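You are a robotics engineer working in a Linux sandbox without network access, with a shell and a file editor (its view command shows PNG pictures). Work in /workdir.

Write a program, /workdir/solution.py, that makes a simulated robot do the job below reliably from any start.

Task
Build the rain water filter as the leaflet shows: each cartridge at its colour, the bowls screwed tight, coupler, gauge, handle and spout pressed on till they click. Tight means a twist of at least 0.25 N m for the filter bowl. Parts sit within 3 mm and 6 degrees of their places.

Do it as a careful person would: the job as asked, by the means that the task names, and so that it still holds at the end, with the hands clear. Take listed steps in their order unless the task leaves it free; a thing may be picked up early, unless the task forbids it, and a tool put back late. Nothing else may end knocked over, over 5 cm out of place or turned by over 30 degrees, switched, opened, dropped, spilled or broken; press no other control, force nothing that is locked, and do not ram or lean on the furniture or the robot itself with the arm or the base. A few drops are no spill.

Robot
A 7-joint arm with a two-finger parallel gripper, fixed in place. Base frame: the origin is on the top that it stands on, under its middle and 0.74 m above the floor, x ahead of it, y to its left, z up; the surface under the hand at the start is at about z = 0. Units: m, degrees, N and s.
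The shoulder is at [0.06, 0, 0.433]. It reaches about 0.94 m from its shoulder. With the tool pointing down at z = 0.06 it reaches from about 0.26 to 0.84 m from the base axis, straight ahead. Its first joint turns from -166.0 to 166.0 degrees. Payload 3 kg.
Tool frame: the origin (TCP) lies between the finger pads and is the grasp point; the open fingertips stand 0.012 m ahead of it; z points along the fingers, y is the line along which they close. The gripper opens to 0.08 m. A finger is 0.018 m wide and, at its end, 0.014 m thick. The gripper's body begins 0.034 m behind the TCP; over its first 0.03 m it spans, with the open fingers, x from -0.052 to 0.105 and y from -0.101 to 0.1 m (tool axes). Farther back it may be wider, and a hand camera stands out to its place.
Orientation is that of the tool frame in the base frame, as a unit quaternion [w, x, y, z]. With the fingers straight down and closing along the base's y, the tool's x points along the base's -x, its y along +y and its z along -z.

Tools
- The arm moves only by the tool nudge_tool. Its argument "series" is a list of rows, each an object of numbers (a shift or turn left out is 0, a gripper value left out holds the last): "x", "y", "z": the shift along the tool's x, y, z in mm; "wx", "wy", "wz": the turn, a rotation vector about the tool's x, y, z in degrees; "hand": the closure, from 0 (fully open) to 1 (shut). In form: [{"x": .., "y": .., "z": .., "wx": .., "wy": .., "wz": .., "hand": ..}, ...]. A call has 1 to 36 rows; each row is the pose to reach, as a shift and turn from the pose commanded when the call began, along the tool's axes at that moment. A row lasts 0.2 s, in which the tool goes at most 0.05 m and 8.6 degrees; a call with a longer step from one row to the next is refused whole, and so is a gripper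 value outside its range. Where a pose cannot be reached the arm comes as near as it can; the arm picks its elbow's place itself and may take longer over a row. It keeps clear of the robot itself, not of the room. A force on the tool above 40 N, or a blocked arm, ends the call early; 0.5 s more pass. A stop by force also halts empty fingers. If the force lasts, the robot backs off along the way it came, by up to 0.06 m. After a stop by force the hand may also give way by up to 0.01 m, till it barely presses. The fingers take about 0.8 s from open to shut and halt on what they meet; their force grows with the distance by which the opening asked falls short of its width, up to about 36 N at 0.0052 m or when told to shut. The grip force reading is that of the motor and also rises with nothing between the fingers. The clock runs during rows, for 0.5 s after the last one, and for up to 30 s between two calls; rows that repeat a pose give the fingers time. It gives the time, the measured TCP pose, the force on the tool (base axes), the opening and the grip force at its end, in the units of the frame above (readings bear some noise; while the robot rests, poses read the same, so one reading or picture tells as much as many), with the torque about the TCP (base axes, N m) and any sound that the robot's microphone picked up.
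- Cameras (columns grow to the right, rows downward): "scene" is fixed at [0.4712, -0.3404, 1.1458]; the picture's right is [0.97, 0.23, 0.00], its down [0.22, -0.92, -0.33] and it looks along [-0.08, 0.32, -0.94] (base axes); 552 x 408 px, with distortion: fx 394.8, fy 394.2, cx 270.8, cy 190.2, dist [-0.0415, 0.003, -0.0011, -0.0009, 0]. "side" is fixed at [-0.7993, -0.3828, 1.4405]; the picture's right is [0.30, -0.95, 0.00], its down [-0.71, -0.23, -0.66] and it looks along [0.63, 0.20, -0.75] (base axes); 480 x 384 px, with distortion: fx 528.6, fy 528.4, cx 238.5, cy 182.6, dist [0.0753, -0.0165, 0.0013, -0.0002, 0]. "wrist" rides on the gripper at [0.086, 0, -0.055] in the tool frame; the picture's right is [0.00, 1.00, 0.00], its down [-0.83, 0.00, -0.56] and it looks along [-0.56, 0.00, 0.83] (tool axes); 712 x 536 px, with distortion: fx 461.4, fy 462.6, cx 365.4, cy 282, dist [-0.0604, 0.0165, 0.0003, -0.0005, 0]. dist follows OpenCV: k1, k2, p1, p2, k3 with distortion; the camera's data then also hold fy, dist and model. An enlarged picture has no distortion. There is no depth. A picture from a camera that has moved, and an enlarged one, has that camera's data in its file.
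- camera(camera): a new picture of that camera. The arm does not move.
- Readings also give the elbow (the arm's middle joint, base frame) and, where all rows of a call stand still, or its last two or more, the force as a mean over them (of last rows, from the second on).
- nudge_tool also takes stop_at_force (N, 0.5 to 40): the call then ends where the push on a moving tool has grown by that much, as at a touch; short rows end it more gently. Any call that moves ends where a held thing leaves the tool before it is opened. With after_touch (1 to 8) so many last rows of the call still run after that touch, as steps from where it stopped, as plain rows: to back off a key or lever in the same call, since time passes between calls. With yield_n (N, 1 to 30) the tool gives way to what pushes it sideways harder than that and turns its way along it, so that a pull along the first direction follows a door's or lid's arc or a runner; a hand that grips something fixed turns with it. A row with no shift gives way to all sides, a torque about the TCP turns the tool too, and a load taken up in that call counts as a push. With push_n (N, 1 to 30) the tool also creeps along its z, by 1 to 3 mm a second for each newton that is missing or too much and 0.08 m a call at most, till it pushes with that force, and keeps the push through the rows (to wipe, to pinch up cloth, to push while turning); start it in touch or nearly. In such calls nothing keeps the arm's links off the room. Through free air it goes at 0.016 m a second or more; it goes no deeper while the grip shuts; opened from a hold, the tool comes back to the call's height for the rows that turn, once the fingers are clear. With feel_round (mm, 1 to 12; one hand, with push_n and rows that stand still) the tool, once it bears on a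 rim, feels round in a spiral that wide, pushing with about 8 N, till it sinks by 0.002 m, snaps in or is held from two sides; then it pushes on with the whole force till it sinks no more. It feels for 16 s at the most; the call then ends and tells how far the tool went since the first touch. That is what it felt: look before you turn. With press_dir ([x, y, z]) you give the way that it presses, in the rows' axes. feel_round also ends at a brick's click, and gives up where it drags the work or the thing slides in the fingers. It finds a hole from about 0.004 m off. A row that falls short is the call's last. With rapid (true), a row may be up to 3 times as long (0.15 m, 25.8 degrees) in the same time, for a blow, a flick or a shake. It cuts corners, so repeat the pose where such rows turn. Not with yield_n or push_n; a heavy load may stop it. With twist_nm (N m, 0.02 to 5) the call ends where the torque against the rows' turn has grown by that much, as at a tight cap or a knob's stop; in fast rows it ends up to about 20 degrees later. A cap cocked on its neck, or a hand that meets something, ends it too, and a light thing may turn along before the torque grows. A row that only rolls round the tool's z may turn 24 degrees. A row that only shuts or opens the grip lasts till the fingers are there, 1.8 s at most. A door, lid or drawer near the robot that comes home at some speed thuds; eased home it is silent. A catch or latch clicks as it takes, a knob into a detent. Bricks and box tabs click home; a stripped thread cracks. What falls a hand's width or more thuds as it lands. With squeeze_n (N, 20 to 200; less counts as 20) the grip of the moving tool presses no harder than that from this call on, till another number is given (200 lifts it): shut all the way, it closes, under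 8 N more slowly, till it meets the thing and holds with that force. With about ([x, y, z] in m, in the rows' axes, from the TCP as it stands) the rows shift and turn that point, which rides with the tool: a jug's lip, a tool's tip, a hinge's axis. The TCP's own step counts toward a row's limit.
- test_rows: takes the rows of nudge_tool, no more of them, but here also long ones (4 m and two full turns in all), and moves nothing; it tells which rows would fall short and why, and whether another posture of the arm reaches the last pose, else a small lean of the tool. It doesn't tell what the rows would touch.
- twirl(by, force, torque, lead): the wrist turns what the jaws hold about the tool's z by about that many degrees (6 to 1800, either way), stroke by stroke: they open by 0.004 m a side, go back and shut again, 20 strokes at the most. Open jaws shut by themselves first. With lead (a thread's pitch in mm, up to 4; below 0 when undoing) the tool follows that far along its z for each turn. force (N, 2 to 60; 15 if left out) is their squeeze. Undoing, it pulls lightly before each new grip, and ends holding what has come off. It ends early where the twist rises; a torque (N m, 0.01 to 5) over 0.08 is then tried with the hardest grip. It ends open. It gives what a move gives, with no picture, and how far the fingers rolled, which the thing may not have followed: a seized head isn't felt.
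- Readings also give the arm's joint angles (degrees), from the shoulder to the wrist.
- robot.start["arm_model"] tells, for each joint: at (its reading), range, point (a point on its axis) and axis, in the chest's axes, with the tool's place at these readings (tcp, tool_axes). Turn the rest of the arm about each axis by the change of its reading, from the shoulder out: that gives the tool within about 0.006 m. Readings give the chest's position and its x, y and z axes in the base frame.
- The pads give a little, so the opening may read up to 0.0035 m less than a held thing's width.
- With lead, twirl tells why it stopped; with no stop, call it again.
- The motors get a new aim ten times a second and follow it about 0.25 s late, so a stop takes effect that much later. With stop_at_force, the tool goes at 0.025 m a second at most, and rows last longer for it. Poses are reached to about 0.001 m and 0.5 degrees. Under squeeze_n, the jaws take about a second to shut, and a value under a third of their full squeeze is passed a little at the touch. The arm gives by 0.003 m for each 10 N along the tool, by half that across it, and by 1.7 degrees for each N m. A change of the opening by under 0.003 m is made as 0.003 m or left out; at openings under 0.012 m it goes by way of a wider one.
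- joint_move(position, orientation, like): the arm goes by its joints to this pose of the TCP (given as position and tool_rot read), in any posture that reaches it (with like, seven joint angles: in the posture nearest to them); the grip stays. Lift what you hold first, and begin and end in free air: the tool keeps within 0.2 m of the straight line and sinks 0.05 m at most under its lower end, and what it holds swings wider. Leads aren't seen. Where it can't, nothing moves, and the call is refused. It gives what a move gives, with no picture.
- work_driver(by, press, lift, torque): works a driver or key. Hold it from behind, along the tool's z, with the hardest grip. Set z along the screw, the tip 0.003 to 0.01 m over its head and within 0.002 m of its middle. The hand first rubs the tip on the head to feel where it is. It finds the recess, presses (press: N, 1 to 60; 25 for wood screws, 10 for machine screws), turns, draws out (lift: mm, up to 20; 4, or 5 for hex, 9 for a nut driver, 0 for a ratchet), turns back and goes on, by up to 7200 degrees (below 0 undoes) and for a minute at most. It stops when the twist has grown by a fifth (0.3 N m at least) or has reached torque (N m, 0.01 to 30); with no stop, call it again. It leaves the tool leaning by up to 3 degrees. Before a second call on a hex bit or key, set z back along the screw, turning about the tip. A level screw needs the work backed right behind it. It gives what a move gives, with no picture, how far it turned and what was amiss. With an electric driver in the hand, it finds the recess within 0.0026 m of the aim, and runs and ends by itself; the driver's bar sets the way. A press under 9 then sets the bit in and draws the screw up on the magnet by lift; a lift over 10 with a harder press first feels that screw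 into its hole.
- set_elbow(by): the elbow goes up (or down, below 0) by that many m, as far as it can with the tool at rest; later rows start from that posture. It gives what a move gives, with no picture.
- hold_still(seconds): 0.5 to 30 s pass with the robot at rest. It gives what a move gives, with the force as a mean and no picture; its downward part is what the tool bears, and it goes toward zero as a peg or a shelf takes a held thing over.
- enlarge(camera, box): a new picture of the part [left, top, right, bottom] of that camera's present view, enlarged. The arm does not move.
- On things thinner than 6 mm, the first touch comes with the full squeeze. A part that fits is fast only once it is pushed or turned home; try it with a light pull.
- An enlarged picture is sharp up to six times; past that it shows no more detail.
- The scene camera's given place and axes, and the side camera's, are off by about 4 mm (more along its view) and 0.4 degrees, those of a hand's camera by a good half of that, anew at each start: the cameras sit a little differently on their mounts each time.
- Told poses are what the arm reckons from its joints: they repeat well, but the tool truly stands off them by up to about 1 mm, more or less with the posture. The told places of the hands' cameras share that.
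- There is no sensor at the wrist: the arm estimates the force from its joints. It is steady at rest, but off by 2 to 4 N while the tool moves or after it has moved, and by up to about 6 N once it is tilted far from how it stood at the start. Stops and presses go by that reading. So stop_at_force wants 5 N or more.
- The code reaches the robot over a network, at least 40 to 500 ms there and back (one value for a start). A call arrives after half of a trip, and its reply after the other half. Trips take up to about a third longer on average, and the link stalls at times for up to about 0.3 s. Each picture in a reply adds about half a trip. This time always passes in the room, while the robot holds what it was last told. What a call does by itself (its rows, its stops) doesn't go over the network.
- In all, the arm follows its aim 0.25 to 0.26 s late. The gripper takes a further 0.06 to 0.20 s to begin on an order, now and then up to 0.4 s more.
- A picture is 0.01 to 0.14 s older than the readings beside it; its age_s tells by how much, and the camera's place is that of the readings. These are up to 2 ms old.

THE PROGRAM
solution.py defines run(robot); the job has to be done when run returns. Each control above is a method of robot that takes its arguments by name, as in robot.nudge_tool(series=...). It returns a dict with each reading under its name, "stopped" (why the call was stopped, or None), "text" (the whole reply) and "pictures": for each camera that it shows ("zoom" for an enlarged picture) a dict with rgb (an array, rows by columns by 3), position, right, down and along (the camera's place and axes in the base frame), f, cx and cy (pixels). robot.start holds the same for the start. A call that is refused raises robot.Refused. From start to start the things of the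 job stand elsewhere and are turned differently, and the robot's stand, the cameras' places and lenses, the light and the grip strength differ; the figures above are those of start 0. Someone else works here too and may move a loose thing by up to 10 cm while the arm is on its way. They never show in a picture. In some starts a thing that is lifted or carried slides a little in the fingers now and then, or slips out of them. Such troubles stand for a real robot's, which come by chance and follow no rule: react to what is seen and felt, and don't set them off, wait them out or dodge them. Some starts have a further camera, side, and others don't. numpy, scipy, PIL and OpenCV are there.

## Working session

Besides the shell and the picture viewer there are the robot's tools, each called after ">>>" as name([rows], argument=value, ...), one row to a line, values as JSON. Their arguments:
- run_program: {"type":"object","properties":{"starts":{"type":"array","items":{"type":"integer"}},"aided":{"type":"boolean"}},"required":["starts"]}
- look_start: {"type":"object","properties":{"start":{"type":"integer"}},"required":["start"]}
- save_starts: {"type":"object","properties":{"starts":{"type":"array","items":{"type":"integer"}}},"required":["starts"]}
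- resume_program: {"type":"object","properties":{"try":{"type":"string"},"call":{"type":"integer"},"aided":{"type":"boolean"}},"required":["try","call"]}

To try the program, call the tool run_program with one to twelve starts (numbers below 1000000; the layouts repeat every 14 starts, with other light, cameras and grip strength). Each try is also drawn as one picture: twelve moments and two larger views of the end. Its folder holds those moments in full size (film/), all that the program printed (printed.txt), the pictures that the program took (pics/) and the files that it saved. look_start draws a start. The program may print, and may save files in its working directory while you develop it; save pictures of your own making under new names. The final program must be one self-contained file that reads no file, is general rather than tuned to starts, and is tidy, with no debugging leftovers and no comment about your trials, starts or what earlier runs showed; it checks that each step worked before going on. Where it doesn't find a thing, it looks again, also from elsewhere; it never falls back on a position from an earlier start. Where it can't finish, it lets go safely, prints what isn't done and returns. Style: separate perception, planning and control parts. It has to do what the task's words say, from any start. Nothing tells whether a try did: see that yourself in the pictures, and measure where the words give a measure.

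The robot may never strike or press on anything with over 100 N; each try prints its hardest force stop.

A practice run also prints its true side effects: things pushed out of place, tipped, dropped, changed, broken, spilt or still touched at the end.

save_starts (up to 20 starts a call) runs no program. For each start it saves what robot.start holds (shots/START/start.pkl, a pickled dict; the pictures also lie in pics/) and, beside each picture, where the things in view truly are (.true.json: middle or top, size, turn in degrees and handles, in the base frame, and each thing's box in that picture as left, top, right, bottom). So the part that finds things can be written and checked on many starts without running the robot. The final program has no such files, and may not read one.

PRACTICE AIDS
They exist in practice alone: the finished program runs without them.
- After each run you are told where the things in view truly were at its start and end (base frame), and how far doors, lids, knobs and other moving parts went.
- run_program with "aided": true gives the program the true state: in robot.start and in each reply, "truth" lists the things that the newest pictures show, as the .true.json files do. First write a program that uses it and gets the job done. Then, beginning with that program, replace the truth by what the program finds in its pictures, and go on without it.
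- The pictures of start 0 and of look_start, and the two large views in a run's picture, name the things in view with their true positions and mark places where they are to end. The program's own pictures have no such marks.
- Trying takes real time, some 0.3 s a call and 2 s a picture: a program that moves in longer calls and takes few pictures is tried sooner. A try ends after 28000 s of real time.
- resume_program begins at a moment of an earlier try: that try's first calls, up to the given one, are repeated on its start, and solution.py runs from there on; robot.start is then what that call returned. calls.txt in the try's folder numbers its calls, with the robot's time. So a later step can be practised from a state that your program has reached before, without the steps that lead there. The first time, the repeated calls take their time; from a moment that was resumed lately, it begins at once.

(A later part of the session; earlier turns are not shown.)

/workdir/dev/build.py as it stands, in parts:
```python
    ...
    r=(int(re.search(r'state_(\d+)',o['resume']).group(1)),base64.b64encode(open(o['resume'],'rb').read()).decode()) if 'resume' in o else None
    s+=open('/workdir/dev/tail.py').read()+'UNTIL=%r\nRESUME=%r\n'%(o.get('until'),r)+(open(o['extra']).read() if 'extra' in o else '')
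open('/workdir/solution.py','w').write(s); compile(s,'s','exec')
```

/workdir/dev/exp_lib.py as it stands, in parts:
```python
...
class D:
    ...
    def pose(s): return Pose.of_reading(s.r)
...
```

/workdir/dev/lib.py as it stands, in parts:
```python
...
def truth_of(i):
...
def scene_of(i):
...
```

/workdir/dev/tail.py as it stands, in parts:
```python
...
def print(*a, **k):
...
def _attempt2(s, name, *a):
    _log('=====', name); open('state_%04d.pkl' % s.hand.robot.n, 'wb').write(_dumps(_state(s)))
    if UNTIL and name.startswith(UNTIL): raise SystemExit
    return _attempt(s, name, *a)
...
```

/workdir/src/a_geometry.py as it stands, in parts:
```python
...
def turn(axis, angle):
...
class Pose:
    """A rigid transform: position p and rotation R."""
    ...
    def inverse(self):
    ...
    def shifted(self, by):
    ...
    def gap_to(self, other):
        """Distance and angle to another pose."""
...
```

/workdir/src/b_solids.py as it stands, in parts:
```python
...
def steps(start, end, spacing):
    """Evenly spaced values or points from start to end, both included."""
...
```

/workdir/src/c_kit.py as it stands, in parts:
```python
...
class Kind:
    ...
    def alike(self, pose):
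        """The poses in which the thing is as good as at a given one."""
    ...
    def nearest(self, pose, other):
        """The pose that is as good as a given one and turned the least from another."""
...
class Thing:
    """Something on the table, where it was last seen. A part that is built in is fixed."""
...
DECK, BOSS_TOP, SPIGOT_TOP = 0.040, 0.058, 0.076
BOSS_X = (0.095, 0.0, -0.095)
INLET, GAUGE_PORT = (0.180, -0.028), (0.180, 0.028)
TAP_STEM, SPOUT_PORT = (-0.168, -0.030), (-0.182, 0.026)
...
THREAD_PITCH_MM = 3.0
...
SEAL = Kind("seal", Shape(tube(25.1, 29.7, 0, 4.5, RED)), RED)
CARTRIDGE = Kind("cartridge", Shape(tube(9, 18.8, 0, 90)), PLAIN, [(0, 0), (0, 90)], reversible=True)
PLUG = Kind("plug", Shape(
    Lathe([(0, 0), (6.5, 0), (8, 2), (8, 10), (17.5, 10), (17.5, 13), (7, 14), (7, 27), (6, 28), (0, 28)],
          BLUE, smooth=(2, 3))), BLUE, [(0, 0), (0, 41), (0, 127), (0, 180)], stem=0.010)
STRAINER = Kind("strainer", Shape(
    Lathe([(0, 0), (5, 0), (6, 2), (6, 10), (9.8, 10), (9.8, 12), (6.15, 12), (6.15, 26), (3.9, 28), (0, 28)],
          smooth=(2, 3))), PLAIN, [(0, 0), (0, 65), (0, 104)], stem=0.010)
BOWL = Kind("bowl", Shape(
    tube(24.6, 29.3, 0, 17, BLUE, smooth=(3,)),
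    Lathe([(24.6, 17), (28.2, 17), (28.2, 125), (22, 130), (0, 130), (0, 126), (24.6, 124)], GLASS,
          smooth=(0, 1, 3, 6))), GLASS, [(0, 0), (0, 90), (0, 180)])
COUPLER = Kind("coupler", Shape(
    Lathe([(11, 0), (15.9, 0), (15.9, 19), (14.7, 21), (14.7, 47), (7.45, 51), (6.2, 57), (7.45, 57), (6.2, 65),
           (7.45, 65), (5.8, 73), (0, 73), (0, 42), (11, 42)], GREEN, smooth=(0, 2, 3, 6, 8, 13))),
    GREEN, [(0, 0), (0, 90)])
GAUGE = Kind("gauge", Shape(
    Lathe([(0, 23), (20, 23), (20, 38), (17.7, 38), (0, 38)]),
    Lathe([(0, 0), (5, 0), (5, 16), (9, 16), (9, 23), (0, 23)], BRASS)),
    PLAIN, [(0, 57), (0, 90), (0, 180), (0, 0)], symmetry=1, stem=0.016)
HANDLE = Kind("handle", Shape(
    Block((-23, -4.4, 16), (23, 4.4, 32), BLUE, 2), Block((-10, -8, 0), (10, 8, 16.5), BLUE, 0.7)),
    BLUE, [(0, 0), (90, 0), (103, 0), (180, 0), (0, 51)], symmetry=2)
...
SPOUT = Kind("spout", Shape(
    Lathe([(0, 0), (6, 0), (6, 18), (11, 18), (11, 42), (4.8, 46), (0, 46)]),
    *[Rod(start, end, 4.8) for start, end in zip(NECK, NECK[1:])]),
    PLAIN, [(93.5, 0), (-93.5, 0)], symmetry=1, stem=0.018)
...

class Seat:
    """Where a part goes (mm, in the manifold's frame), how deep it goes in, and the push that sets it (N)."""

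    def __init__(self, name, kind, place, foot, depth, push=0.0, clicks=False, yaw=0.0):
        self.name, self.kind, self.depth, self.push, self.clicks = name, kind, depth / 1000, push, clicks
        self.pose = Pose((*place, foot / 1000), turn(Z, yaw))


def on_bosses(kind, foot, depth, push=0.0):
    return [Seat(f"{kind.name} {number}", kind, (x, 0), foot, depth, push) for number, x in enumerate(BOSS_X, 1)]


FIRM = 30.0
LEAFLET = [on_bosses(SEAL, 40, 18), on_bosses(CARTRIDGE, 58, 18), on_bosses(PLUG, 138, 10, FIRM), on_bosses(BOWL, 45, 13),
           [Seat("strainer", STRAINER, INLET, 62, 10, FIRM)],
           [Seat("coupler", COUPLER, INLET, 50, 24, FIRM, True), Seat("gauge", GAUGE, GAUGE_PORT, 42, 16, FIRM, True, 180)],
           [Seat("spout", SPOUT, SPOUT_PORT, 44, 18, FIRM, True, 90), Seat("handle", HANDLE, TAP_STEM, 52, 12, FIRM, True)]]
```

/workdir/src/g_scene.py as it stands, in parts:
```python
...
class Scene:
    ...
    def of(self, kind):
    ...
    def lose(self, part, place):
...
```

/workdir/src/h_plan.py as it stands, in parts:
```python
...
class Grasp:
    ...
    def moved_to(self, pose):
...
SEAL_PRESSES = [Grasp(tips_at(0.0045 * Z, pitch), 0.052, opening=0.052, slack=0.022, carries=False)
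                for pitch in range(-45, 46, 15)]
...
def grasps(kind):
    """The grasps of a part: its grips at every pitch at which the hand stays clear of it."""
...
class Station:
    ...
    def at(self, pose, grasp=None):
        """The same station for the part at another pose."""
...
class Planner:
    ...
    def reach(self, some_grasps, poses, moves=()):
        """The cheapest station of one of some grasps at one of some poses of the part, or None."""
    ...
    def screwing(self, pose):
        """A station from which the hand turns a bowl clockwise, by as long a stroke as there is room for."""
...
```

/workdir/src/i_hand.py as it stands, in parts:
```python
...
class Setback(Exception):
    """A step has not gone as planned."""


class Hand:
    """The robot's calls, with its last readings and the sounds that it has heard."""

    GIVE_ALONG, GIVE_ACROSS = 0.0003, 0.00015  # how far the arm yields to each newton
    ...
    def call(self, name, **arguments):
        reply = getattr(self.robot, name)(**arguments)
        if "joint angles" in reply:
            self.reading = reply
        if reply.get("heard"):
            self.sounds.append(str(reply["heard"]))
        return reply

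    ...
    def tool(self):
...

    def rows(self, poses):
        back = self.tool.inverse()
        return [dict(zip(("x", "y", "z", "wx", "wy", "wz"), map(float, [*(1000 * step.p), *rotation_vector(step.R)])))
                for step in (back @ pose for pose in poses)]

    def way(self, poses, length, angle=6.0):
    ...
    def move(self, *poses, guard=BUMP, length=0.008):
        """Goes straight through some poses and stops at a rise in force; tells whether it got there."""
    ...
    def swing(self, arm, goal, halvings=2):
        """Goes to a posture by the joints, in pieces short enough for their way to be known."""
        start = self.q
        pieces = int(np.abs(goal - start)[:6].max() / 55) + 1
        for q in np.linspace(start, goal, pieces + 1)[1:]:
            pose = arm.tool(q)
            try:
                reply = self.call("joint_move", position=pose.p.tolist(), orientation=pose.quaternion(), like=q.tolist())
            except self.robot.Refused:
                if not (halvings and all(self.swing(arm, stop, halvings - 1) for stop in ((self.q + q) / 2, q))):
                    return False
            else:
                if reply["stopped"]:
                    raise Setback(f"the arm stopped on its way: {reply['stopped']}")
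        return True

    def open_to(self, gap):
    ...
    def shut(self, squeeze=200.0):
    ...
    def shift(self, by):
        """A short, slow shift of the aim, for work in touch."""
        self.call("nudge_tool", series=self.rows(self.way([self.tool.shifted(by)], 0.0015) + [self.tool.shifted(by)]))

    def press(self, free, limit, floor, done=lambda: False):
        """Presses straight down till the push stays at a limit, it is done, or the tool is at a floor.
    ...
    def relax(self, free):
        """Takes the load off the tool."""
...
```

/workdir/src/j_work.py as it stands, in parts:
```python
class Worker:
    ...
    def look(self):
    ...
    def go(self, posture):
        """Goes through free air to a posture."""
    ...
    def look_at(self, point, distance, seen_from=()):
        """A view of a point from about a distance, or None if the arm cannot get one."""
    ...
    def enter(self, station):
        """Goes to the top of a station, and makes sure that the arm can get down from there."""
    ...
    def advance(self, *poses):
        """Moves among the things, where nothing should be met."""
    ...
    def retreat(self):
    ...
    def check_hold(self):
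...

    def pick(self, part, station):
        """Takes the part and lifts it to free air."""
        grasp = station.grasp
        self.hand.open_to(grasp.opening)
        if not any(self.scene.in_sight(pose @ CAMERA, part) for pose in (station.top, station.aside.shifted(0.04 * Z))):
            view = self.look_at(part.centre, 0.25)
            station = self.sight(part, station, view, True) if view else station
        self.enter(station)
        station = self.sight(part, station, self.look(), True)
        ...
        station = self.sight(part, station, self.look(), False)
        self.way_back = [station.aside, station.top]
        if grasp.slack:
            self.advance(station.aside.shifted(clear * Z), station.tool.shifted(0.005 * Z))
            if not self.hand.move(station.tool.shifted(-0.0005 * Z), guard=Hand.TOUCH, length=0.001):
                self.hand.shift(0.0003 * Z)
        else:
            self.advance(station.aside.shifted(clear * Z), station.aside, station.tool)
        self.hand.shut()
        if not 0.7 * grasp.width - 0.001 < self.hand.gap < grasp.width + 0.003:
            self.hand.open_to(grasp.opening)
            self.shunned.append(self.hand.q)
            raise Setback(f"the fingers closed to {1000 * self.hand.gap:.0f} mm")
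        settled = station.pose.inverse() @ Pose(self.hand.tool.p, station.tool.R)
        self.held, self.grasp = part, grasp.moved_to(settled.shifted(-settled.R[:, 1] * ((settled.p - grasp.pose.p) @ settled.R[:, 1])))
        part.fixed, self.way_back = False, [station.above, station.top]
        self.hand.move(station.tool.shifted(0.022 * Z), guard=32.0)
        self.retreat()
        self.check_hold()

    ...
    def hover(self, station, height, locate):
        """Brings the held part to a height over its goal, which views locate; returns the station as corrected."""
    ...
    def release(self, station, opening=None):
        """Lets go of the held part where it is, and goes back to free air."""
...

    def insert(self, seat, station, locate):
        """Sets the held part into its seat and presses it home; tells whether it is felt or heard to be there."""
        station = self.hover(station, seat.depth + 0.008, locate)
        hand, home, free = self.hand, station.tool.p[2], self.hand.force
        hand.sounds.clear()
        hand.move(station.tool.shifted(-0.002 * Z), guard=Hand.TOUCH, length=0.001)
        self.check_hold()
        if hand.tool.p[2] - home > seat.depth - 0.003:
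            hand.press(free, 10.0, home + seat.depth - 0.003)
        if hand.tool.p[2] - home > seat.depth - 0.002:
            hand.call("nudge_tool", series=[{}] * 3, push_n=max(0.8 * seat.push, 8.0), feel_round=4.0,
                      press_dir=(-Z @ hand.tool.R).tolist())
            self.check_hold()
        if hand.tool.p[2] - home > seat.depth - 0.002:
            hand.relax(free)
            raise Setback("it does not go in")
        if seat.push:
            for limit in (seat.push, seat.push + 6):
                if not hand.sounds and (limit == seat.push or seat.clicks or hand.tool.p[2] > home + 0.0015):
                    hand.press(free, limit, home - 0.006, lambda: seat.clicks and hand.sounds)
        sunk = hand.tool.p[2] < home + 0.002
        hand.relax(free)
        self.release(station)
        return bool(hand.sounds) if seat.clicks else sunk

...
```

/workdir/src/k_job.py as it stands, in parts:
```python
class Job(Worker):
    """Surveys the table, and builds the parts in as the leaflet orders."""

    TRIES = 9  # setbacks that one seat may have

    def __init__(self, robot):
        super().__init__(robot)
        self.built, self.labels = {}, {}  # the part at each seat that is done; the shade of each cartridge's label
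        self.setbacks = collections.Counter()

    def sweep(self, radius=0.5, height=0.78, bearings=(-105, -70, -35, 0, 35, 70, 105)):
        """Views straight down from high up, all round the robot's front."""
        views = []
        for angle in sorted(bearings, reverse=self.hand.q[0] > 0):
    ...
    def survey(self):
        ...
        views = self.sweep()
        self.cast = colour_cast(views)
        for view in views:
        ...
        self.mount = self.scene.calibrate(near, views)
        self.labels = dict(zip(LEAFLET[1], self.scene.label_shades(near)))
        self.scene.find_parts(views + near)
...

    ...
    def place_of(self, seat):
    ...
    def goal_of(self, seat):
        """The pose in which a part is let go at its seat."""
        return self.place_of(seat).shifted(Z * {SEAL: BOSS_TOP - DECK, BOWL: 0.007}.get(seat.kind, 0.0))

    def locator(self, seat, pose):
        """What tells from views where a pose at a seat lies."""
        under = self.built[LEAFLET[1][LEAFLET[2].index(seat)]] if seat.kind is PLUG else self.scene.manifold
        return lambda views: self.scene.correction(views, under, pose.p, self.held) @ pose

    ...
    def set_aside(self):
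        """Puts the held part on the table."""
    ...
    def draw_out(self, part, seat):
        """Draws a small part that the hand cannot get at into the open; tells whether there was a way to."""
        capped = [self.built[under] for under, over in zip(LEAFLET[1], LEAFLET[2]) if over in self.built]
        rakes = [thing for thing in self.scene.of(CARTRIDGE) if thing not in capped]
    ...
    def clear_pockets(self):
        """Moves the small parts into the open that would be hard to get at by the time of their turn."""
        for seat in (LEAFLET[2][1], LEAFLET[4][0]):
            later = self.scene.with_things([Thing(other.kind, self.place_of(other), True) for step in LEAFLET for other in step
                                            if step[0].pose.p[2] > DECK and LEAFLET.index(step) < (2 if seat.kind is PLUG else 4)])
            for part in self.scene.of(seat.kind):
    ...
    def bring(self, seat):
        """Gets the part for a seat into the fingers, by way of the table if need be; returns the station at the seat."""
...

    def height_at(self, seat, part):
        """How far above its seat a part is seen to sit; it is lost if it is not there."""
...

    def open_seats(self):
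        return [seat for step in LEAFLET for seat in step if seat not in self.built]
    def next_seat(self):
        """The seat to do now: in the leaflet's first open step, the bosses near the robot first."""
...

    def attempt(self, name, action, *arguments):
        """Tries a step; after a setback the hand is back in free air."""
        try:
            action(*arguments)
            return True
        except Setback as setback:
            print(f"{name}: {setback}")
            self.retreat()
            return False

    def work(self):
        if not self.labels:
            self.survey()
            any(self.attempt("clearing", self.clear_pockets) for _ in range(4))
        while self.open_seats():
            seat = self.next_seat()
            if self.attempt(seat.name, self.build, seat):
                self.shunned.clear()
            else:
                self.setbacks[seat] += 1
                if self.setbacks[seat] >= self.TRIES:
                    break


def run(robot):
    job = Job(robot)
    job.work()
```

View /tmp/m.png

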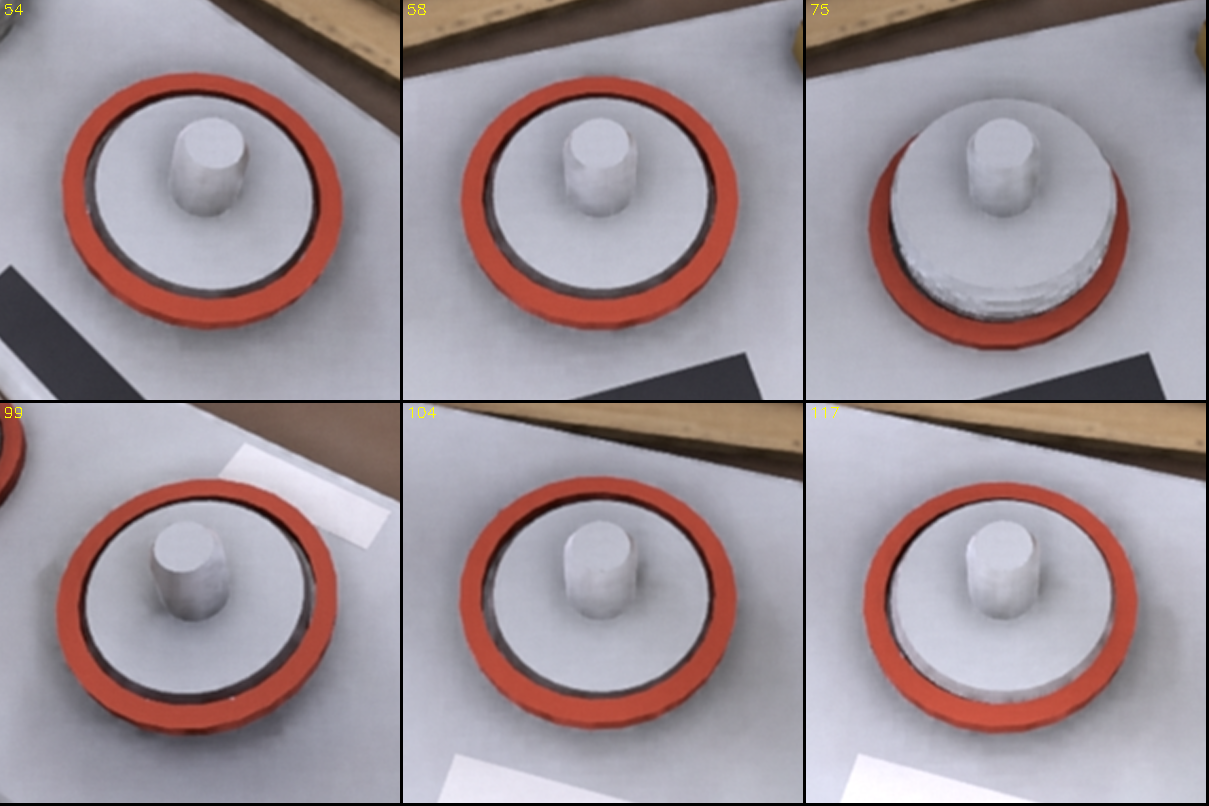

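```bash
cd /workdir && cat > solution.py <<'E'
import numpy as np
def run(robot):
    def n(rows,**k):
        r=robot.nudge_tool(series=rows,**k); print(rows[-1],(np.array(r['position'])*1000).round(1),r['ft_force'],r['torque'],r['finger_gap'],(r['stopped'] or '')[:50]); return r
    for i in range(7):
        r=n([{'z':.5},{'z':1},{'z':1}])
        if r['ft_force'][2]>36: break
    n([{'z':-4},{'z':-8},{'z':-16},{'z':-30}])
E
```

```text
(no output)
```

>>> resume_program(try="023_start10", call=112)

```text
start 10: the program ran to its end; ended at 281 s after 8 calls; force stops 1, the hardest at 44 N; side effects: none; picture: runs/024_start10/film.png
truly, at the start (base frame, m): bowl seal middle [0.572, -0.323, 0.018], turned -175.0 degrees; mesh cartridge middle [0.804, -0.217, 0.045], turned -153.0 degrees; cartridge plug middle [0.178, -0.409, 0.014], turned -122.0 degrees; bowl seal middle [0.477, -0.332, 0.018], turned -175.0 degrees; sediment cartridge middle [0.675, -0.319, 0.045], turned 11.0 degrees; cartridge plug middle [0.189, -0.175, 0.014], turned 118.0 degrees; bowl seal middle [0.383, -0.341, 0.018], turned -175.0 degrees; carbon cartridge middle [0.685, -0.086, 0.045], turned 172.0 degrees; cartridge plug middle [0.225, -0.301, 0.014], turned -7.0 degrees; inlet strainer middle [0.313, -0.349, 0.014], turned -127.0 degrees; filter bowl middle [0.879, -0.114, 0.029], turned -29.0 degrees; filter bowl middle [0.889, -0.3, 0.065], turned -161.0 degrees; filter bowl middle [0.806, -0.347, 0.029], turned 119.0 degrees; hose coupler middle [0.128, -0.277, 0.062], turned -177.0 degrees; pressure gauge middle [0.063, -0.218, 0.028], turned -177.0 degrees; tap handle middle [0.001, -0.221, 0.041], turned -177.0 degrees
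truly, at the end (base frame, m): bowl seal middle [0.573, -0.323, 0.018], turned -175.0 degrees; mesh cartridge middle [0.804, -0.217, 0.045], turned -153.0 degrees; cartridge plug middle [0.178, -0.409, 0.014], turned -122.0 degrees; bowl seal middle [0.471, -0.215, 0.045], turned 12.0 degrees; sediment cartridge middle [0.675, -0.319, 0.045], turned 11.0 degrees; cartridge plug middle [0.189, -0.175, 0.014], turned 118.0 degrees; bowl seal middle [0.376, -0.215, 0.042], turned -111.0 degrees; carbon cartridge middle [0.685, -0.086, 0.045], turned 172.0 degrees; cartridge plug middle [0.225, -0.301, 0.014], turned -7.0 degrees; inlet strainer middle [0.313, -0.349, 0.014], turned -127.0 degrees; filter bowl middle [0.879, -0.114, 0.029], turned -29.0 degrees; filter bowl middle [0.889, -0.3, 0.065], turned -161.0 degrees; filter bowl middle [0.806, -0.347, 0.029], turned 119.0 degrees; hose coupler middle [0.128, -0.277, 0.062], turned -177.0 degrees; pressure gauge middle [0.063, -0.218, 0.028], turned -177.0 degrees; tap handle middle [0.001, -0.221, 0.041], turned -177.0 degrees
{'z': 1} [ 470.7 -215.6   67. ] [-2.9, -0.3, 22.6] [0.18, 0.56, 0.16] 0.0518 
{'z': 1} [ 470.8 -215.6   65.7] [-3.1, 0.5, 22.6] [0.12, 0.53, 0.24] 0.0518 
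{'z': 1} [ 470.8 -215.6   64.5] [-3.0, -0.3, 21.7] [0.06, 0.5, 0.18] 0.0521 
{'z': 1} [ 470.6 -215.5   63.9] [-0.7, -0.4, 19.8] [0.0, 0.36, 0.09] 0.0521 
{'z': 1} [ 470.6 -215.5   62.8] [-0.6, -0.9, 19.3] [0.18, 0.46, 0.1] 0.0521 
{'z': 1} [ 470.6 -215.5   60.8] [-1.2, -0.4, 17.8] [0.01, 0.35, 0.12] 0.0521 
{'z': 1} [ 470.6 -215.5   59.9] [-1.3, -0.6, 17.9] [0.04, 0.32, 0.15] 0.0521 
{'z': -30} [ 469.8 -215.1   82.7] [2.5, -1.2, -0.1] [-0.04, 0.21, -0.01] 0.0518
```

```bash
cd /workdir && python - <<'E'
import re
def sub(f,a,b,n=1):
    s=open(f).read(); assert s.count(a)>=1,(f,a); open(f,'w').write(s.replace(a,b,n))
s=open('src/c_kit.py').read()
s=s[:s.index('class Seat:')]+'''class Seat:
    """Where a part goes, in the manifold's frame.

    Heights are in mm: that of its foot when it is home, when it meets the seat's mouth, and when it is let go.
    The pushes (N) are tried in turn to set it.
    """

    def __init__(self, name, kind, place, home, mouth, let_go=None, pushes=(30.0, 36.0), clicks=False, yaw=0.0):
        self.name, self.kind, self.pushes, self.clicks = name, kind, pushes, clicks
        self.pose = Pose((*place, home / 1000), turn(Z, yaw))
        self.depth, self.proud = (mouth - home) / 1000, ((let_go or home) - home) / 1000


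def on_bosses(kind, *heights, **more):
    return [Seat(f"{kind.name} {number}", kind, (x, 0), *heights, **more) for number, x in enumerate(BOSS_X, 1)]


SEAL_SEATS, CARTRIDGE_SEATS = on_bosses(SEAL, 40, 58, 58), on_bosses(CARTRIDGE, 58, 76, pushes=(12.0, 30.0))
PLUG_SEATS, BOWL_SEATS = on_bosses(PLUG, 138, 148), on_bosses(BOWL, 45, 58, 52, pushes=(8.0,))
STRAINER_SEAT = Seat("strainer", STRAINER, INLET, 62, 72)
LEAFLET = [SEAL_SEATS, CARTRIDGE_SEATS, PLUG_SEATS, BOWL_SEATS, [STRAINER_SEAT],
           [Seat("coupler", COUPLER, INLET, 50, 74, clicks=True), Seat("gauge", GAUGE, GAUGE_PORT, 42, 58, clicks=True, yaw=180)],
           [Seat("spout", SPOUT, SPOUT_PORT, 44, 62, clicks=True, yaw=90), Seat("handle", HANDLE, TAP_STEM, 52, 64, clicks=True)]]
'''
open('src/c_kit.py','w').write(s)

f='src/i_hand.py'
sub(f,'''    """A step has not gone as planned."""
''','''    """A step has not gone as planned."""


class Refusal(Setback):
    """The robot has refused a call."""
''')
sub(f,'''        reply = getattr(self.robot, name)(**arguments)
''','''        try:
            reply = getattr(self.robot, name)(**arguments)
        except self.robot.Refused as refused:
            raise Refusal(f"{name} was refused: {refused}") from refused
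''')
sub(f,'except self.robot.Refused:\n                if not','except Refusal:\n                if not')
sub(f,'''    def rows(self, poses):''','''    def heard(self, *sounds):
        return any(sound in heard for sound in sounds for heard in self.sounds)

    def rows(self, poses):''')
sub(f,'self.way([self.tool.shifted(by)], 0.0015)','self.way([self.tool.shifted(by)], 0.0011)')

f='src/j_work.py'
s=open(f).read()
s=s[:s.index('    def insert(self')]+'''    def come_to(self, station, kind, locate, height=0.0):
        """Brings the open hand to a height over a station at the manifold; returns the station as corrected."""
        self.hand.open_to(station.grasp.opening)
        self.enter(station)
        station = station.at(kind.nearest(locate([self.look()]), station.pose))
        self.way_back = [station.aside, station.top]
        self.advance(station.top, station.aside.shifted(height * Z), station.tool.shifted(height * Z))
        return station

    def drive_home(self, seat, home, free):
        """Presses till the tool is at a height, with a click if the seat has one; tells whether that came about."""
        def there():
            return self.hand.heard("snap", "click") if seat.clicks else self.hand.tool.p[2] < home + 0.0015

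        for push in seat.pushes:
            self.hand.press(free, push, home - 0.006, lambda: seat.clicks and there() and self.hand.tool.p[2] < home + 0.001)
            if there():
                break
        done = there()
        self.hand.relax(free)
        return done

    def insert(self, seat, station, locate):
        """Sets the held part into its seat and presses it home; tells whether it is felt or heard to be there."""
        depth = seat.depth - seat.proud
        station = self.hover(station, depth + 0.008, locate)
        hand, home, free = self.hand, station.tool.p[2], self.hand.force
        entered = home + depth - 0.0025
        hand.sounds.clear()
        hand.move(station.tool.shifted(-0.002 * Z), guard=Hand.TOUCH, length=0.001)
        self.check_hold()
        if hand.tool.p[2] > entered:
            hand.press(free, min(seat.pushes[0], 10.0), entered)
        if hand.tool.p[2] > entered:
            hand.call("nudge_tool", series=[{}] * 3, push_n=max(0.8 * seat.pushes[0], 8.0), feel_round=4.0,
                      press_dir=(-Z @ hand.tool.R).tolist())
            self.check_hold()
        if hand.tool.p[2] > entered + 0.0005:
            hand.relax(free)
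            raise Setback("it does not go in")
        done = self.drive_home(seat, home, free)
        self.release(station)
        return done

    def press_again(self, seat, part, station, locate):
        """Grips a part that sits high in its seat, and presses it; tells whether it is felt or heard to be home."""
        height = part.pose.p[2] - seat.pose.p[2]
        station = self.come_to(station, part.kind, locate)
        self.grip(part, station)
        self.hand.sounds.clear()
        done = self.drive_home(seat, station.tool.p[2] - height + 0.001, self.hand.force)
        self.release(station)
        return done

    def hang_seal(self, station, locate):
        """Sets the held seal on top of its boss, and lets it go so that it hangs round the boss."""
        station = self.hover(station, 0.026, locate)
        free = self.hand.force
        self.hand.move(station.tool.shifted(-0.003 * Z), guard=Hand.TOUCH, length=0.001)
        self.check_hold()
        if self.hand.tool.p[2] > station.tool.p[2] + 0.005:
            raise Setback("it does not get down to the boss")
        self.hand.relax(free)
        self.release(station, 0.009)

    def press_seal(self, seat, station, locate):
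        """Slides a seal down its boss with the fingertips; tells whether they got down to its seat."""
        station = self.come_to(station, SEAL, locate, seat.depth + 0.006)
        free = self.hand.force
        self.hand.move(station.tool.shifted(-0.001 * Z), guard=Hand.TOUCH, length=0.001)
        done = self.drive_home(seat, station.tool.p[2], free)
        self.way_back = [station.above, station.top]
        self.retreat()
        return done

    def screw(self, station, locate):
        """Turns a bowl down its thread, stroke by stroke, till it is tight."""
        hand, stroke = self.hand, 15 * len(station.work)
        station = self.come_to(station, BOWL, locate)
        turned = 0.0
        while turned < 1500:
            hand.shut()
            if not 0.054 < hand.gap < 0.062:
                hand.open_to(station.grasp.opening)
                raise Setback("the fingers do not find the bowl")
            start = hand.tool
            print("shut", hand.reading["torque"], hand.force, hand.tool.p)
            arc = [station.tool.turned(turn(Z, -angle), station.pose.p).shifted(-Z * THREAD_PITCH_MM / 1000 * angle / 360)
                   for angle in steps(0, stroke, 5.0)[1:]]
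            stopped = hand.call("nudge_tool", series=hand.rows(arc), twist_nm=0.5)["stopped"]
            angle = start.gap_to(hand.tool)[1]
            turned += angle
            print("stroke", round(turned), stopped, hand.reading["torque"], hand.force, hand.tool.p, hand.sounds)
            hand.open_to(station.grasp.opening)
            back = [station.tool.turned(turn(Z, -part), station.pose.p) for part in steps(angle, 0, 7.5)[1:]]
            hand.call("nudge_tool", series=hand.rows(back))
            if stopped:
                break
        self.retreat()
        return bool(stopped)
'''
open(f,'w').write(s)
sub(f,'''        self.hand.shut()
        if not 0.7 * grasp.width - 0.001 < self.hand.gap < grasp.width + 0.003:
            self.hand.open_to(grasp.opening)
            self.shunned.append(self.hand.q)
            raise Setback(f"the fingers closed to {1000 * self.hand.gap:.0f} mm")
        settled = station.pose.inverse() @ Pose(self.hand.tool.p, station.tool.R)
        self.held, self.grasp = part, grasp.moved_to(settled.shifted(-settled.R[:, 1] * ((settled.p - grasp.pose.p) @ settled.R[:, 1])))
''','''        self.grip(part, station)
''')
sub(f,'''    def pick(self, part, station):''','''    def grip(self, part, station):
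        """Shuts the fingers on the part, which they centre between them."""
        grasp = station.grasp
        self.hand.shut()
        if not 0.7 * grasp.width - 0.001 < self.hand.gap < grasp.width + 0.003:
            gap = self.hand.gap
            self.hand.open_to(grasp.opening)
            self.shunned.append(self.hand.q)
            raise Setback(f"the fingers closed to {1000 * gap:.0f} mm")
        off = station.tool.inverse()(self.hand.tool.p)
        self.held, self.grasp = part, grasp.moved_to(grasp.pose @ Pose(off * (1, 0, 1)))

    def pick(self, part, station):''')

f='src/k_job.py'
sub(f,'''        self.built, self.labels = {}, {}  # the part at each seat that is done; the shade of each cartridge's label
''','''        self.labels = {}  # the shade of the colour label at each cartridge's seat
        self.begun, self.built = {}, {}  # the parts that are in their seats, and those that are fast there
''')
sub(f,'zip(LEAFLET[1], self.scene','zip(CARTRIDGE_SEATS, self.scene')
sub(f,'''shifted(Z * {SEAL: BOSS_TOP - DECK, BOWL: 0.007}.get(seat.kind, 0.0))''','shifted(Z * seat.proud)')
sub(f,'self.built[LEAFLET[1][LEAFLET[2].index(seat)]]','self.built[CARTRIDGE_SEATS[PLUG_SEATS.index(seat)]]')
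sub(f,'zip(LEAFLET[1], LEAFLET[2])','zip(CARTRIDGE_SEATS, PLUG_SEATS)')
sub(f,'for seat in (LEAFLET[2][1], LEAFLET[4][0]):','for seat, before in ((PLUG_SEATS[1], CARTRIDGE_SEATS), (STRAINER_SEAT, BOWL_SEATS)):')
sub(f,'''[Thing(other.kind, self.place_of(other), True) for step in LEAFLET for other in step
                                            if step[0].pose.p[2] > DECK and LEAFLET.index(step) < (2 if seat.kind is PLUG else 4)])''','''[Thing(other.kind, self.place_of(other), True) for other in before])''')
s=open(f).read()
a=s.index('    def height_at('); b=s.index('    def open_seats')
s=s[:a]+'''    def height_at(self, seat):
        """How far above its seat the part there is seen to sit. It is lost if no view shows it there."""
        part, place, views = self.begun[seat], self.place_of(seat), []
        for attempt in range(3):
            view = self.look_at(place(part.kind.shape.centre), 0.22, views) if attempt else self.look()
            if view:
                views.append(view)
                height = self.scene.height_at(views[-1:], part, place, seat.depth)
                if height is not None:
                    part.pose = place.shifted(Z * max(height, 0.0))
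                    return height
        self.scene.lose(self.begun.pop(seat), part.centre)
        raise Setback("it is not at its seat")

    def set_in(self, seat):
        """Brings a part to its seat; tells whether that has made it fast, as far as the hand can feel or hear."""
        station = self.bring(seat)
        part, locate = self.held, self.locator(seat, self.goal_of(seat))
        try:
            if seat.kind is SEAL:
                self.hang_seal(station, locate)
                return False
            return self.insert(seat, station, locate) and seat.kind is not BOWL
        finally:
            if self.held is None and part in self.scene.things:
                part.pose, part.fixed, self.begun[seat] = self.goal_of(seat), True, part

    def make_fast(self, seat):
        """Presses or screws home the part that sits in a seat; tells whether the hand felt or heard it get there."""
        part, place = self.begun[seat], self.place_of(seat)
        planner = self.planner(part)
        if seat.kind is SEAL:
            station = planner.reach(SEAL_PRESSES, SEAL.alike(place))
        elif seat.kind is BOWL:
            station = planner.screwing(place)
        else:
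            station = planner.reach([grasp for grasp in grasps(part.kind) if grasp.pitch < 61], part.kind.alike(part.pose))
        if station is None:
            raise Setback("the hand cannot get at it in its seat")
        locate = self.locator(seat, station.pose)
        if seat.kind is SEAL:
            return self.press_seal(seat, station, locate)
        return self.screw(station, locate) if seat.kind is BOWL else self.press_again(seat, part, station, locate)

    def build(self, seat):
        """Builds a part in at a seat, and checks by feel or sound, and by sight, that it is home."""
        fast = seat not in self.begun and self.set_in(seat)
        if self.height_at(seat) > self.SEEN_HOME or not fast:
            if self.held:
                self.set_aside()
            fast = self.make_fast(seat)
            if self.height_at(seat) > self.SEEN_HOME or not fast:
                self.shunned.append(self.hand.q)
                raise Setback("it is not yet home")
        self.built[seat] = self.begun.pop(seat)
        self.built[seat].pose = self.place_of(seat)

'''+s[b:]
s=s.replace('''    TRIES = 9  # setbacks that one seat may have
''','''    TRIES = 9  # setbacks that one seat may have
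    SEEN_HOME = 0.004  # a part that is seen to sit higher than this is not home
''')
a=s.index('    def attempt(')
s=s[:a]+'''    def attempt(self, name, action, *arguments):
        """Tries a step; after a setback the hand is back in free air."""
        try:
            action(*arguments)
            return True
        except Setback as setback:
            print(f"{name}: {setback}")
            with contextlib.suppress(Setback):
                self.retreat()
                self.check_hold()
            return False

    def work(self):
        if not self.labels:
            if not any(self.attempt("survey", self.survey) for _ in range(3)):
                return
            any(self.attempt("clearing", self.clear_pockets) for _ in range(4))
        while self.open_seats():
            seat = self.next_seat()
            if self.attempt(seat.name, self.build, seat):
                self.shunned.clear()
            else:
                self.setbacks[seat] += 1
                if self.setbacks[seat] >= self.TRIES:
                    break

    def finish(self):
        """Puts down what is still held, leaves the hand clear, and tells what is not done."""
        for _ in range(3):
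            if self.held:
                self.attempt("putting down", self.set_aside)
        self.attempt("withdrawing", self.retreat)
        undone = [seat.name for seat in self.open_seats()]
        print("Not done: " + ", ".join(undone) if undone else "The filter is built.")


def run(robot):
    job = Job(robot)
    try:
        job.work()
    finally:
        job.finish()
'''
open(f,'w').write(s)
sub('dev/tail.py',"    if UNTIL and name.startswith(UNTIL): raise SystemExit","    if UNTIL and name.startswith(UNTIL): s.finish = lambda: None; raise SystemExit")
E
python dev/build.py dev until=strainer
```

```text
(no output)
```

>>> run_program(starts=[5])

```text
start 5: the program ran to its end; ended at 662 s after 336 calls; force stops 0; side effects: none; picture: runs/025_start5/film.png
truly, at the start (base frame, m): bowl seal middle [0.527, 0.055, 0.018], turned -139.0 degrees; mesh cartridge middle [0.584, 0.287, 0.045], turned -158.0 degrees; cartridge plug middle [0.253, 0.089, 0.014], turned -51.0 degrees; bowl seal middle [0.456, -0.008, 0.018], turned -139.0 degrees; sediment cartridge middle [0.613, 0.202, 0.045], turned 117.0 degrees; cartridge plug middle [0.369, -0.202, 0.014], turned -10.0 degrees; bowl seal middle [0.384, -0.071, 0.018], turned -139.0 degrees; carbon cartridge middle [0.377, 0.299, 0.045], turned -43.0 degrees; cartridge plug middle [0.271, -0.223, 0.014], turned 158.0 degrees; filter bowl middle [0.575, 0.441, 0.029], turned 138.0 degrees; filter bowl middle [0.697, 0.362, 0.065], turned -141.0 degrees; filter bowl middle [0.8, 0.289, 0.029], turned -19.0 degrees; hose coupler middle [0.206, -0.243, 0.062], turned -132.0 degrees; pressure gauge middle [0.119, -0.247, 0.028], turned -132.0 degrees; tap handle middle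 [0.077, -0.293, 0.041], turned -132.0 degrees; swan neck spout middle [0.103, -0.357, 0.085], turned -42.0 degrees
truly, at the end (base frame, m): bowl seal middle [0.446, 0.142, 0.042], turned 75.0 degrees; mesh cartridge middle [0.584, 0.287, 0.045], turned -158.0 degrees; cartridge plug middle [0.253, 0.089, 0.014], turned -51.0 degrees; bowl seal middle [0.378, 0.074, 0.042], turned -150.0 degrees; sediment cartridge middle [0.613, 0.202, 0.045], turned 117.0 degrees; cartridge plug middle [0.369, -0.202, 0.014], turned -10.0 degrees; bowl seal middle [0.31, 0.007, 0.042], turned -136.0 degrees; carbon cartridge middle [0.377, 0.299, 0.045], turned -43.0 degrees; cartridge plug middle [0.271, -0.223, 0.014], turned 158.0 degrees; filter bowl middle [0.575, 0.441, 0.029], turned 138.0 degrees; filter bowl middle [0.697, 0.362, 0.065], turned -141.0 degrees; filter bowl middle [0.8, 0.289, 0.029], turned -19.0 degrees; hose coupler middle [0.206, -0.243, 0.062], turned -132.0 degrees; pressure gauge middle [0.119, -0.247, 0.028], turned -132.0 degrees; tap handle middle [0.077, -0.293, 0.041], turned -132.0 degrees; swan neck spout middle [0.103, -0.357, 0.085], turned -42.0 degrees
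seal 1: it is not at its seat
seal 1: the hand cannot get at it
seal 1: the hand cannot get at it
seal 1: the hand cannot get at it
seal 1: the hand cannot get at it
seal 1: the hand cannot get at it
seal 1: the hand cannot get at it
seal 1: the hand cannot get at it
seal 1: the hand cannot get at it
Not done: seal 1, cartridge 1, cartridge 2, cartridge 3, plug 1, plug 2, plug 3, bowl 1, bowl 2, bowl 3, strainer, coupler, gauge, spout, handle
```

```bash
cd /workdir && grep -n "seal 1" runs/025_start5/log.txt | head -3; awk '/===== seal 1/{c++} c>=1&&c<=2' runs/025_start5/log.txt | cut -c1-170 | head -50
```

```text
28: 138  202 height_at seal 13.4
47: 184  264 height_at seal 11.4
53: 209  293 height_at seal 1.3
 209  293 ===== seal 1
 213  296 enter cost 0.1 tilt 0 w 5 pitch 0 p [554.  54.  28.] q [  6.  22.   0. 137.  -0.  21. -81.]
 214  297 find_again seal [528.3  56.9  16. ] d [ 1.   1.8 -0.2] tilt 0
 216  300 find_again seal [528.1  56.8  16. ] d [-0.2 -0.1 -0.1] tilt 0
 219  304 shut gap 4.5 force 42.9
 224  313 enter cost 0.0 tilt 0 w 5 pitch 0 p [422. 128.  70.] q [ 20.  10.  -1. 158.   0.  12.  79.]
 225  314 fit_held seal 0.72 d [0.2 0.  0.6] [-0.2 -0.6 -0. ]
 225  315 correction manifold [-0.04  0.03 -0.26] [-0.02  0.03 -0.02]
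 227  319 fit_held seal 0.73 d [-0.5  0.7 -0.2] [-0.1  0.   0.1]
 227  319 correction manifold [ 0.07  0.05 -0.28] [-0.    0.1  -0.01]
 229  324 nudge_tool STOP stopped in row 30: the force on the tool changed by as much as was ask None F [-0.9, 0.7, 1.5] p [0.4219, 0.1279, 0.0705]
 232  328 correction manifold [-0.08 -0.01 -0.28] [-0.03 -0.01 -0.01]
 232  328 height_at seal 13.5
 236  333 enter cost 0.5 tilt 0 w 52 pitch 0 p [446. 141.  56.] q [  18.   13.    1.  153.   -1.   14. -189.]
 237  334 correction manifold [ 0.35 -0.2  -0.12] [ 0.03  0.05 -0.04]
 239  338 nudge_tool STOP stopped in row 13: the force on the tool changed by as much as was ask None F [0.2, -0.1, -0.7] p [0.4465, 0.1415, 0.0708]
 249  350 press limit 30.0 load [-6.2 -1.  31.2] over floor 6.2
 254  357 correction manifold [ 0.26 -0.11 -0.18] [ 0.03  0.06 -0.03]
 254  358 height_at seal None
 256  361 correction manifold [-0.05  0.18 -0.22] [-0.02 -0.   -0.03]
 256  361 height_at seal None
 258  364 correction manifold [-0.06 -0.12 -0.26] [-0.    0.07 -0.01]
 258  364 height_at seal None
 258  364 >> seal 1: it is not at its seat
 258  364 ===== seal 1
 260  366 find_parts missing ['seal', 'strainer']
 262  371 find_parts missing ['strainer']
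 278  391 find_parts missing ['strainer']
 285  398 refused joint_move it found no way there; nothing moved
 287  398 refused joint_move it found no way there; nothing moved
 289  399 refused joint_move it found no way there; nothing moved
 290  399 refused joint_move it found no way there; nothing moved
 291  399 refused joint_move it found no way there; nothing moved
 292  399 refused joint_move it found no way there; nothing moved
 293  400 refused joint_move it found no way there; nothing moved
 294  400 refused joint_move it found no way there; nothing moved
 295  400 refused joint_move it found no way there; nothing moved
 315  425 find_parts missing ['strainer']
 336  453 find_parts missing ['strainer']
 336  453 >> seal 1: the hand cannot get at it
```

```bash
cd /workdir && sed -n 1,8p runs/025_start5/log.txt | cut -c1-170; sed -n 28,53p runs/025_start5/log.txt | cut -c1-170; python dev/calls.py 025_start5 162 182 | cut -c1-150; python - <<'E'
exec(open('/workdir/dev/lib.py').read())
S=scene_of(5); print([(t.pose.p,t.pose.axis) for t in S.of(STRAINER)]); print([t for t in truth_of(5) if 'strainer' in t['name']])
E
```

```text
   0    0 ===== survey
  34   49 calibrate [ 1.2  0.3 -1.3] [ 0.   0.1 -0.1] manifold [ 0.3787  0.0742 -0.    ] 45.08
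  34   69 find_parts missing ['strainer']
  51   95 find_parts missing ['strainer']
  77  120 refused joint_move it found no way there; nothing moved
  79  120 refused joint_move it found no way there; nothing moved
  81  121 refused joint_move it found no way there; nothing moved
  82  121 refused joint_move it found no way there; nothing moved
 138  202 height_at seal 13.4
 144  208 enter cost 1.0 tilt 30 w 52 pitch 30 p [310.   6.  59.] q [ 23.   4. -16. 163. -16.  42.  -9.]
 145  209 correction manifold [ 0.    0.37 -0.1 ] [ 0.04 -0.1   0.03]
 147  212 nudge_tool STOP stopped in row 13: the force on the tool changed by as much as was ask None F [0.5, 1.3, 0.5] p [0.3104, 0.0065, 0.073]
 157  222 press limit 30.0 load [ 0.3  3.3 31.8] over floor 5.9
 161  228 correction manifold [-0.11  0.49 -0.12] [-0.01 -0.03  0.05]
 161  228 height_at seal -1.6
 161  228 ===== seal 2
 165  232 enter cost 0.1 tilt 0 w 5 pitch 0 p [476.  11.  28.] q [   3.   13.   -1.  152.    1.   14. -133.]
 166  233 find_again seal [454.9  -8.   16.1] d [-1.2 -0.2 -0. ] tilt 0
 168  236 find_again seal [454.7  -7.7  15.9] d [-0.2  0.3 -0.2] tilt 0
 171  241 shut gap 4.5 force 42.9
 176  249 enter cost 0.1 tilt 0 w 5 pitch 0 p [402.  88.  70.] q [  13.    8.    1.  163.   -1.    9. -105.]
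 177  250 fit_held seal 0.77 d [ 0.5 -0.1  0.5] [-0.2 -0.6 -0.1]
 177  250 correction manifold [-0.18 -0.32 -0.29] [ 0.1   0.03 -0.01]
 179  254 fit_held seal 0.73 d [-0.5  0.4  0.1] [-0.3 -0.2  0. ]
 179  255 correction manifold [-0.23 -0.42  0.09] [ 0.12 -0.01 -0.  ]
 181  260 nudge_tool STOP stopped in row 30: the force on the tool changed by as much as was ask None F [-0.8, -1.3, 1.1] p [0.4026, 0.0867, 0.0706]
 184  264 correction manifold [-0.31 -0.17 -0.43] [ 0.05 -0.   -0.03]
 184  264 height_at seal 11.4
 188  268 enter cost 0.6 tilt 15 w 52 pitch 15 p [373.  73.  58.] q [ 13.   6.  -0. 160.  -1.  29.  -1.]
 189  269 correction manifold [-0.21  0.04  0.06] [-0.1  -0.01 -0.01]
 191  272 nudge_tool STOP stopped in row 15: the force on the tool changed by as much as was ask None F [-0.4, -2.5, 0.1] p [0.3734, 0.0732, 0.0709]
 205  286 press limit 30.0 load [-3.6 -2.3 30.9] over floor 5.7
 209  293 correction manifold [-0.08 -0.05  0.23] [-0.05 -0.02 -0.02]
 209  293 height_at seal 1.3
162 nudge 1 t331.4 {'hand': 0.8} {} p [309.9   6.7 164.7] F [ 1.2 -1.2 -0.8] T [0.06, 0.14, -0.06] gap 12.7  
163 joint 0 t333.6 {} {} p [561.7  57.7 251.7] F [ 1.1 -0.4  0.7] T [0.08, 0.32, 0.04] gap 12.7  
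164 joint 0 t336.3 {} {} p [475.4  10.5 161.7] F [ 1.7 -1.6  1.3] T [0.13, 0.25, 0.18] gap 12.7  
167 nudge 15 t342.4 {'x': -1.3, 'y': 0.7, 'z': 103.6, 'wx': -0.1, 'wy': -0.2, 'wz': 0.2} {'stop_at_force': 11.0} p [474.5  11.1  58.3] F [ 1.8 -0.7 -0
169 nudge 6 t345.2 {'x': -0.1, 'y': 0.2, 'z': 25.4, 'wx': 0.1, 'wy': 0.2, 'wz': -0.2} {'stop_at_force': 11.0} p [474.   11.5  33.2] F [ 0.8 -0.2  1.8]
170 nudge 7 t347.3 {'x': 0.5, 'y': 0.1, 'z': 5.8, 'wx': 0.1, 'wy': 0.2, 'wz': -0.2} {'stop_at_force': 6.0} p [474.2  10.6  28.2] F [ 1.8 -0.2  3. ] T 
171 nudge 3 t348.9 {'hand': 1.0} {'squeeze_n': 200.0} p [474.   10.5  28.2] F [ 0.5 -0.3  4.9] T [0.03, -0.02, 0.0] gap 4.5  
172 nudge 4 t350.8 {'x': -0.2, 'y': -0.5, 'z': -21.7, 'wx': 0.1, 'wy': -0.2, 'wz': 0.2} {'stop_at_force': 32.0} p [474.   11.5  49. ] F [0.6 0.1 0.1] 
173 nudge 12 t356.4 {'x': 0.7, 'y': 0.3, 'z': -112.7, 'wx': 0.1, 'wy': -0.2, 'wz': 0.2} {'stop_at_force': 25.0} p [474.4  10.5 161.7] F [ 0.4  1.2 -0.
174 joint 0 t358.2 {} {} p [572.5 146.6 257.6] F [ 1.  -1.2  1.4] T [0.17, 0.31, 0.14] gap 4.5  
175 joint 0 t359.7 {} {} p [401.7  87.6 161.6] F [ 2.   0.1 -0.5] T [0.15, 0.25, 0.03] gap 4.5  
178 nudge 11 t364.6 {'x': 0.2, 'y': -0.1, 'z': 65.0, 'wx': 0.3, 'wy': 0.7, 'wz': -0.1} {'stop_at_force': 11.0} p [401.7  87.6  97.1] F [ 0.8 -0.5  1.4
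180 nudge 2 t366.6 {'x': 0.5, 'y': -0.2, 'z': -0.1, 'wx': 0.3, 'wy': -0.2, 'wz': -0.1} {'stop_at_force': 11.0} p [402.7  88.   97.2] F [ 0.8 -1.1  0.4
181 nudge 30 t373.3 {'x': 0.1, 'y': 1.3, 'z': 29.0, 'wx': -0.2, 'wy': 0.3, 'wz': -0.1} {'stop_at_force': 6.0} p [402.6  86.7  70.6] F [-0.8 -1.3  1.1]
182 nudge 1 t374.7 {'hand': 0.9} {} p [402.6  86.7  70.7] F [-0.1 -1.2  1.5] T [0.22, 0.11, -0.01] gap 9.0  
[(array([ 0.0333, -0.3483, -0.0001]), array([-0.,  0.,  1.]))]
[]
```

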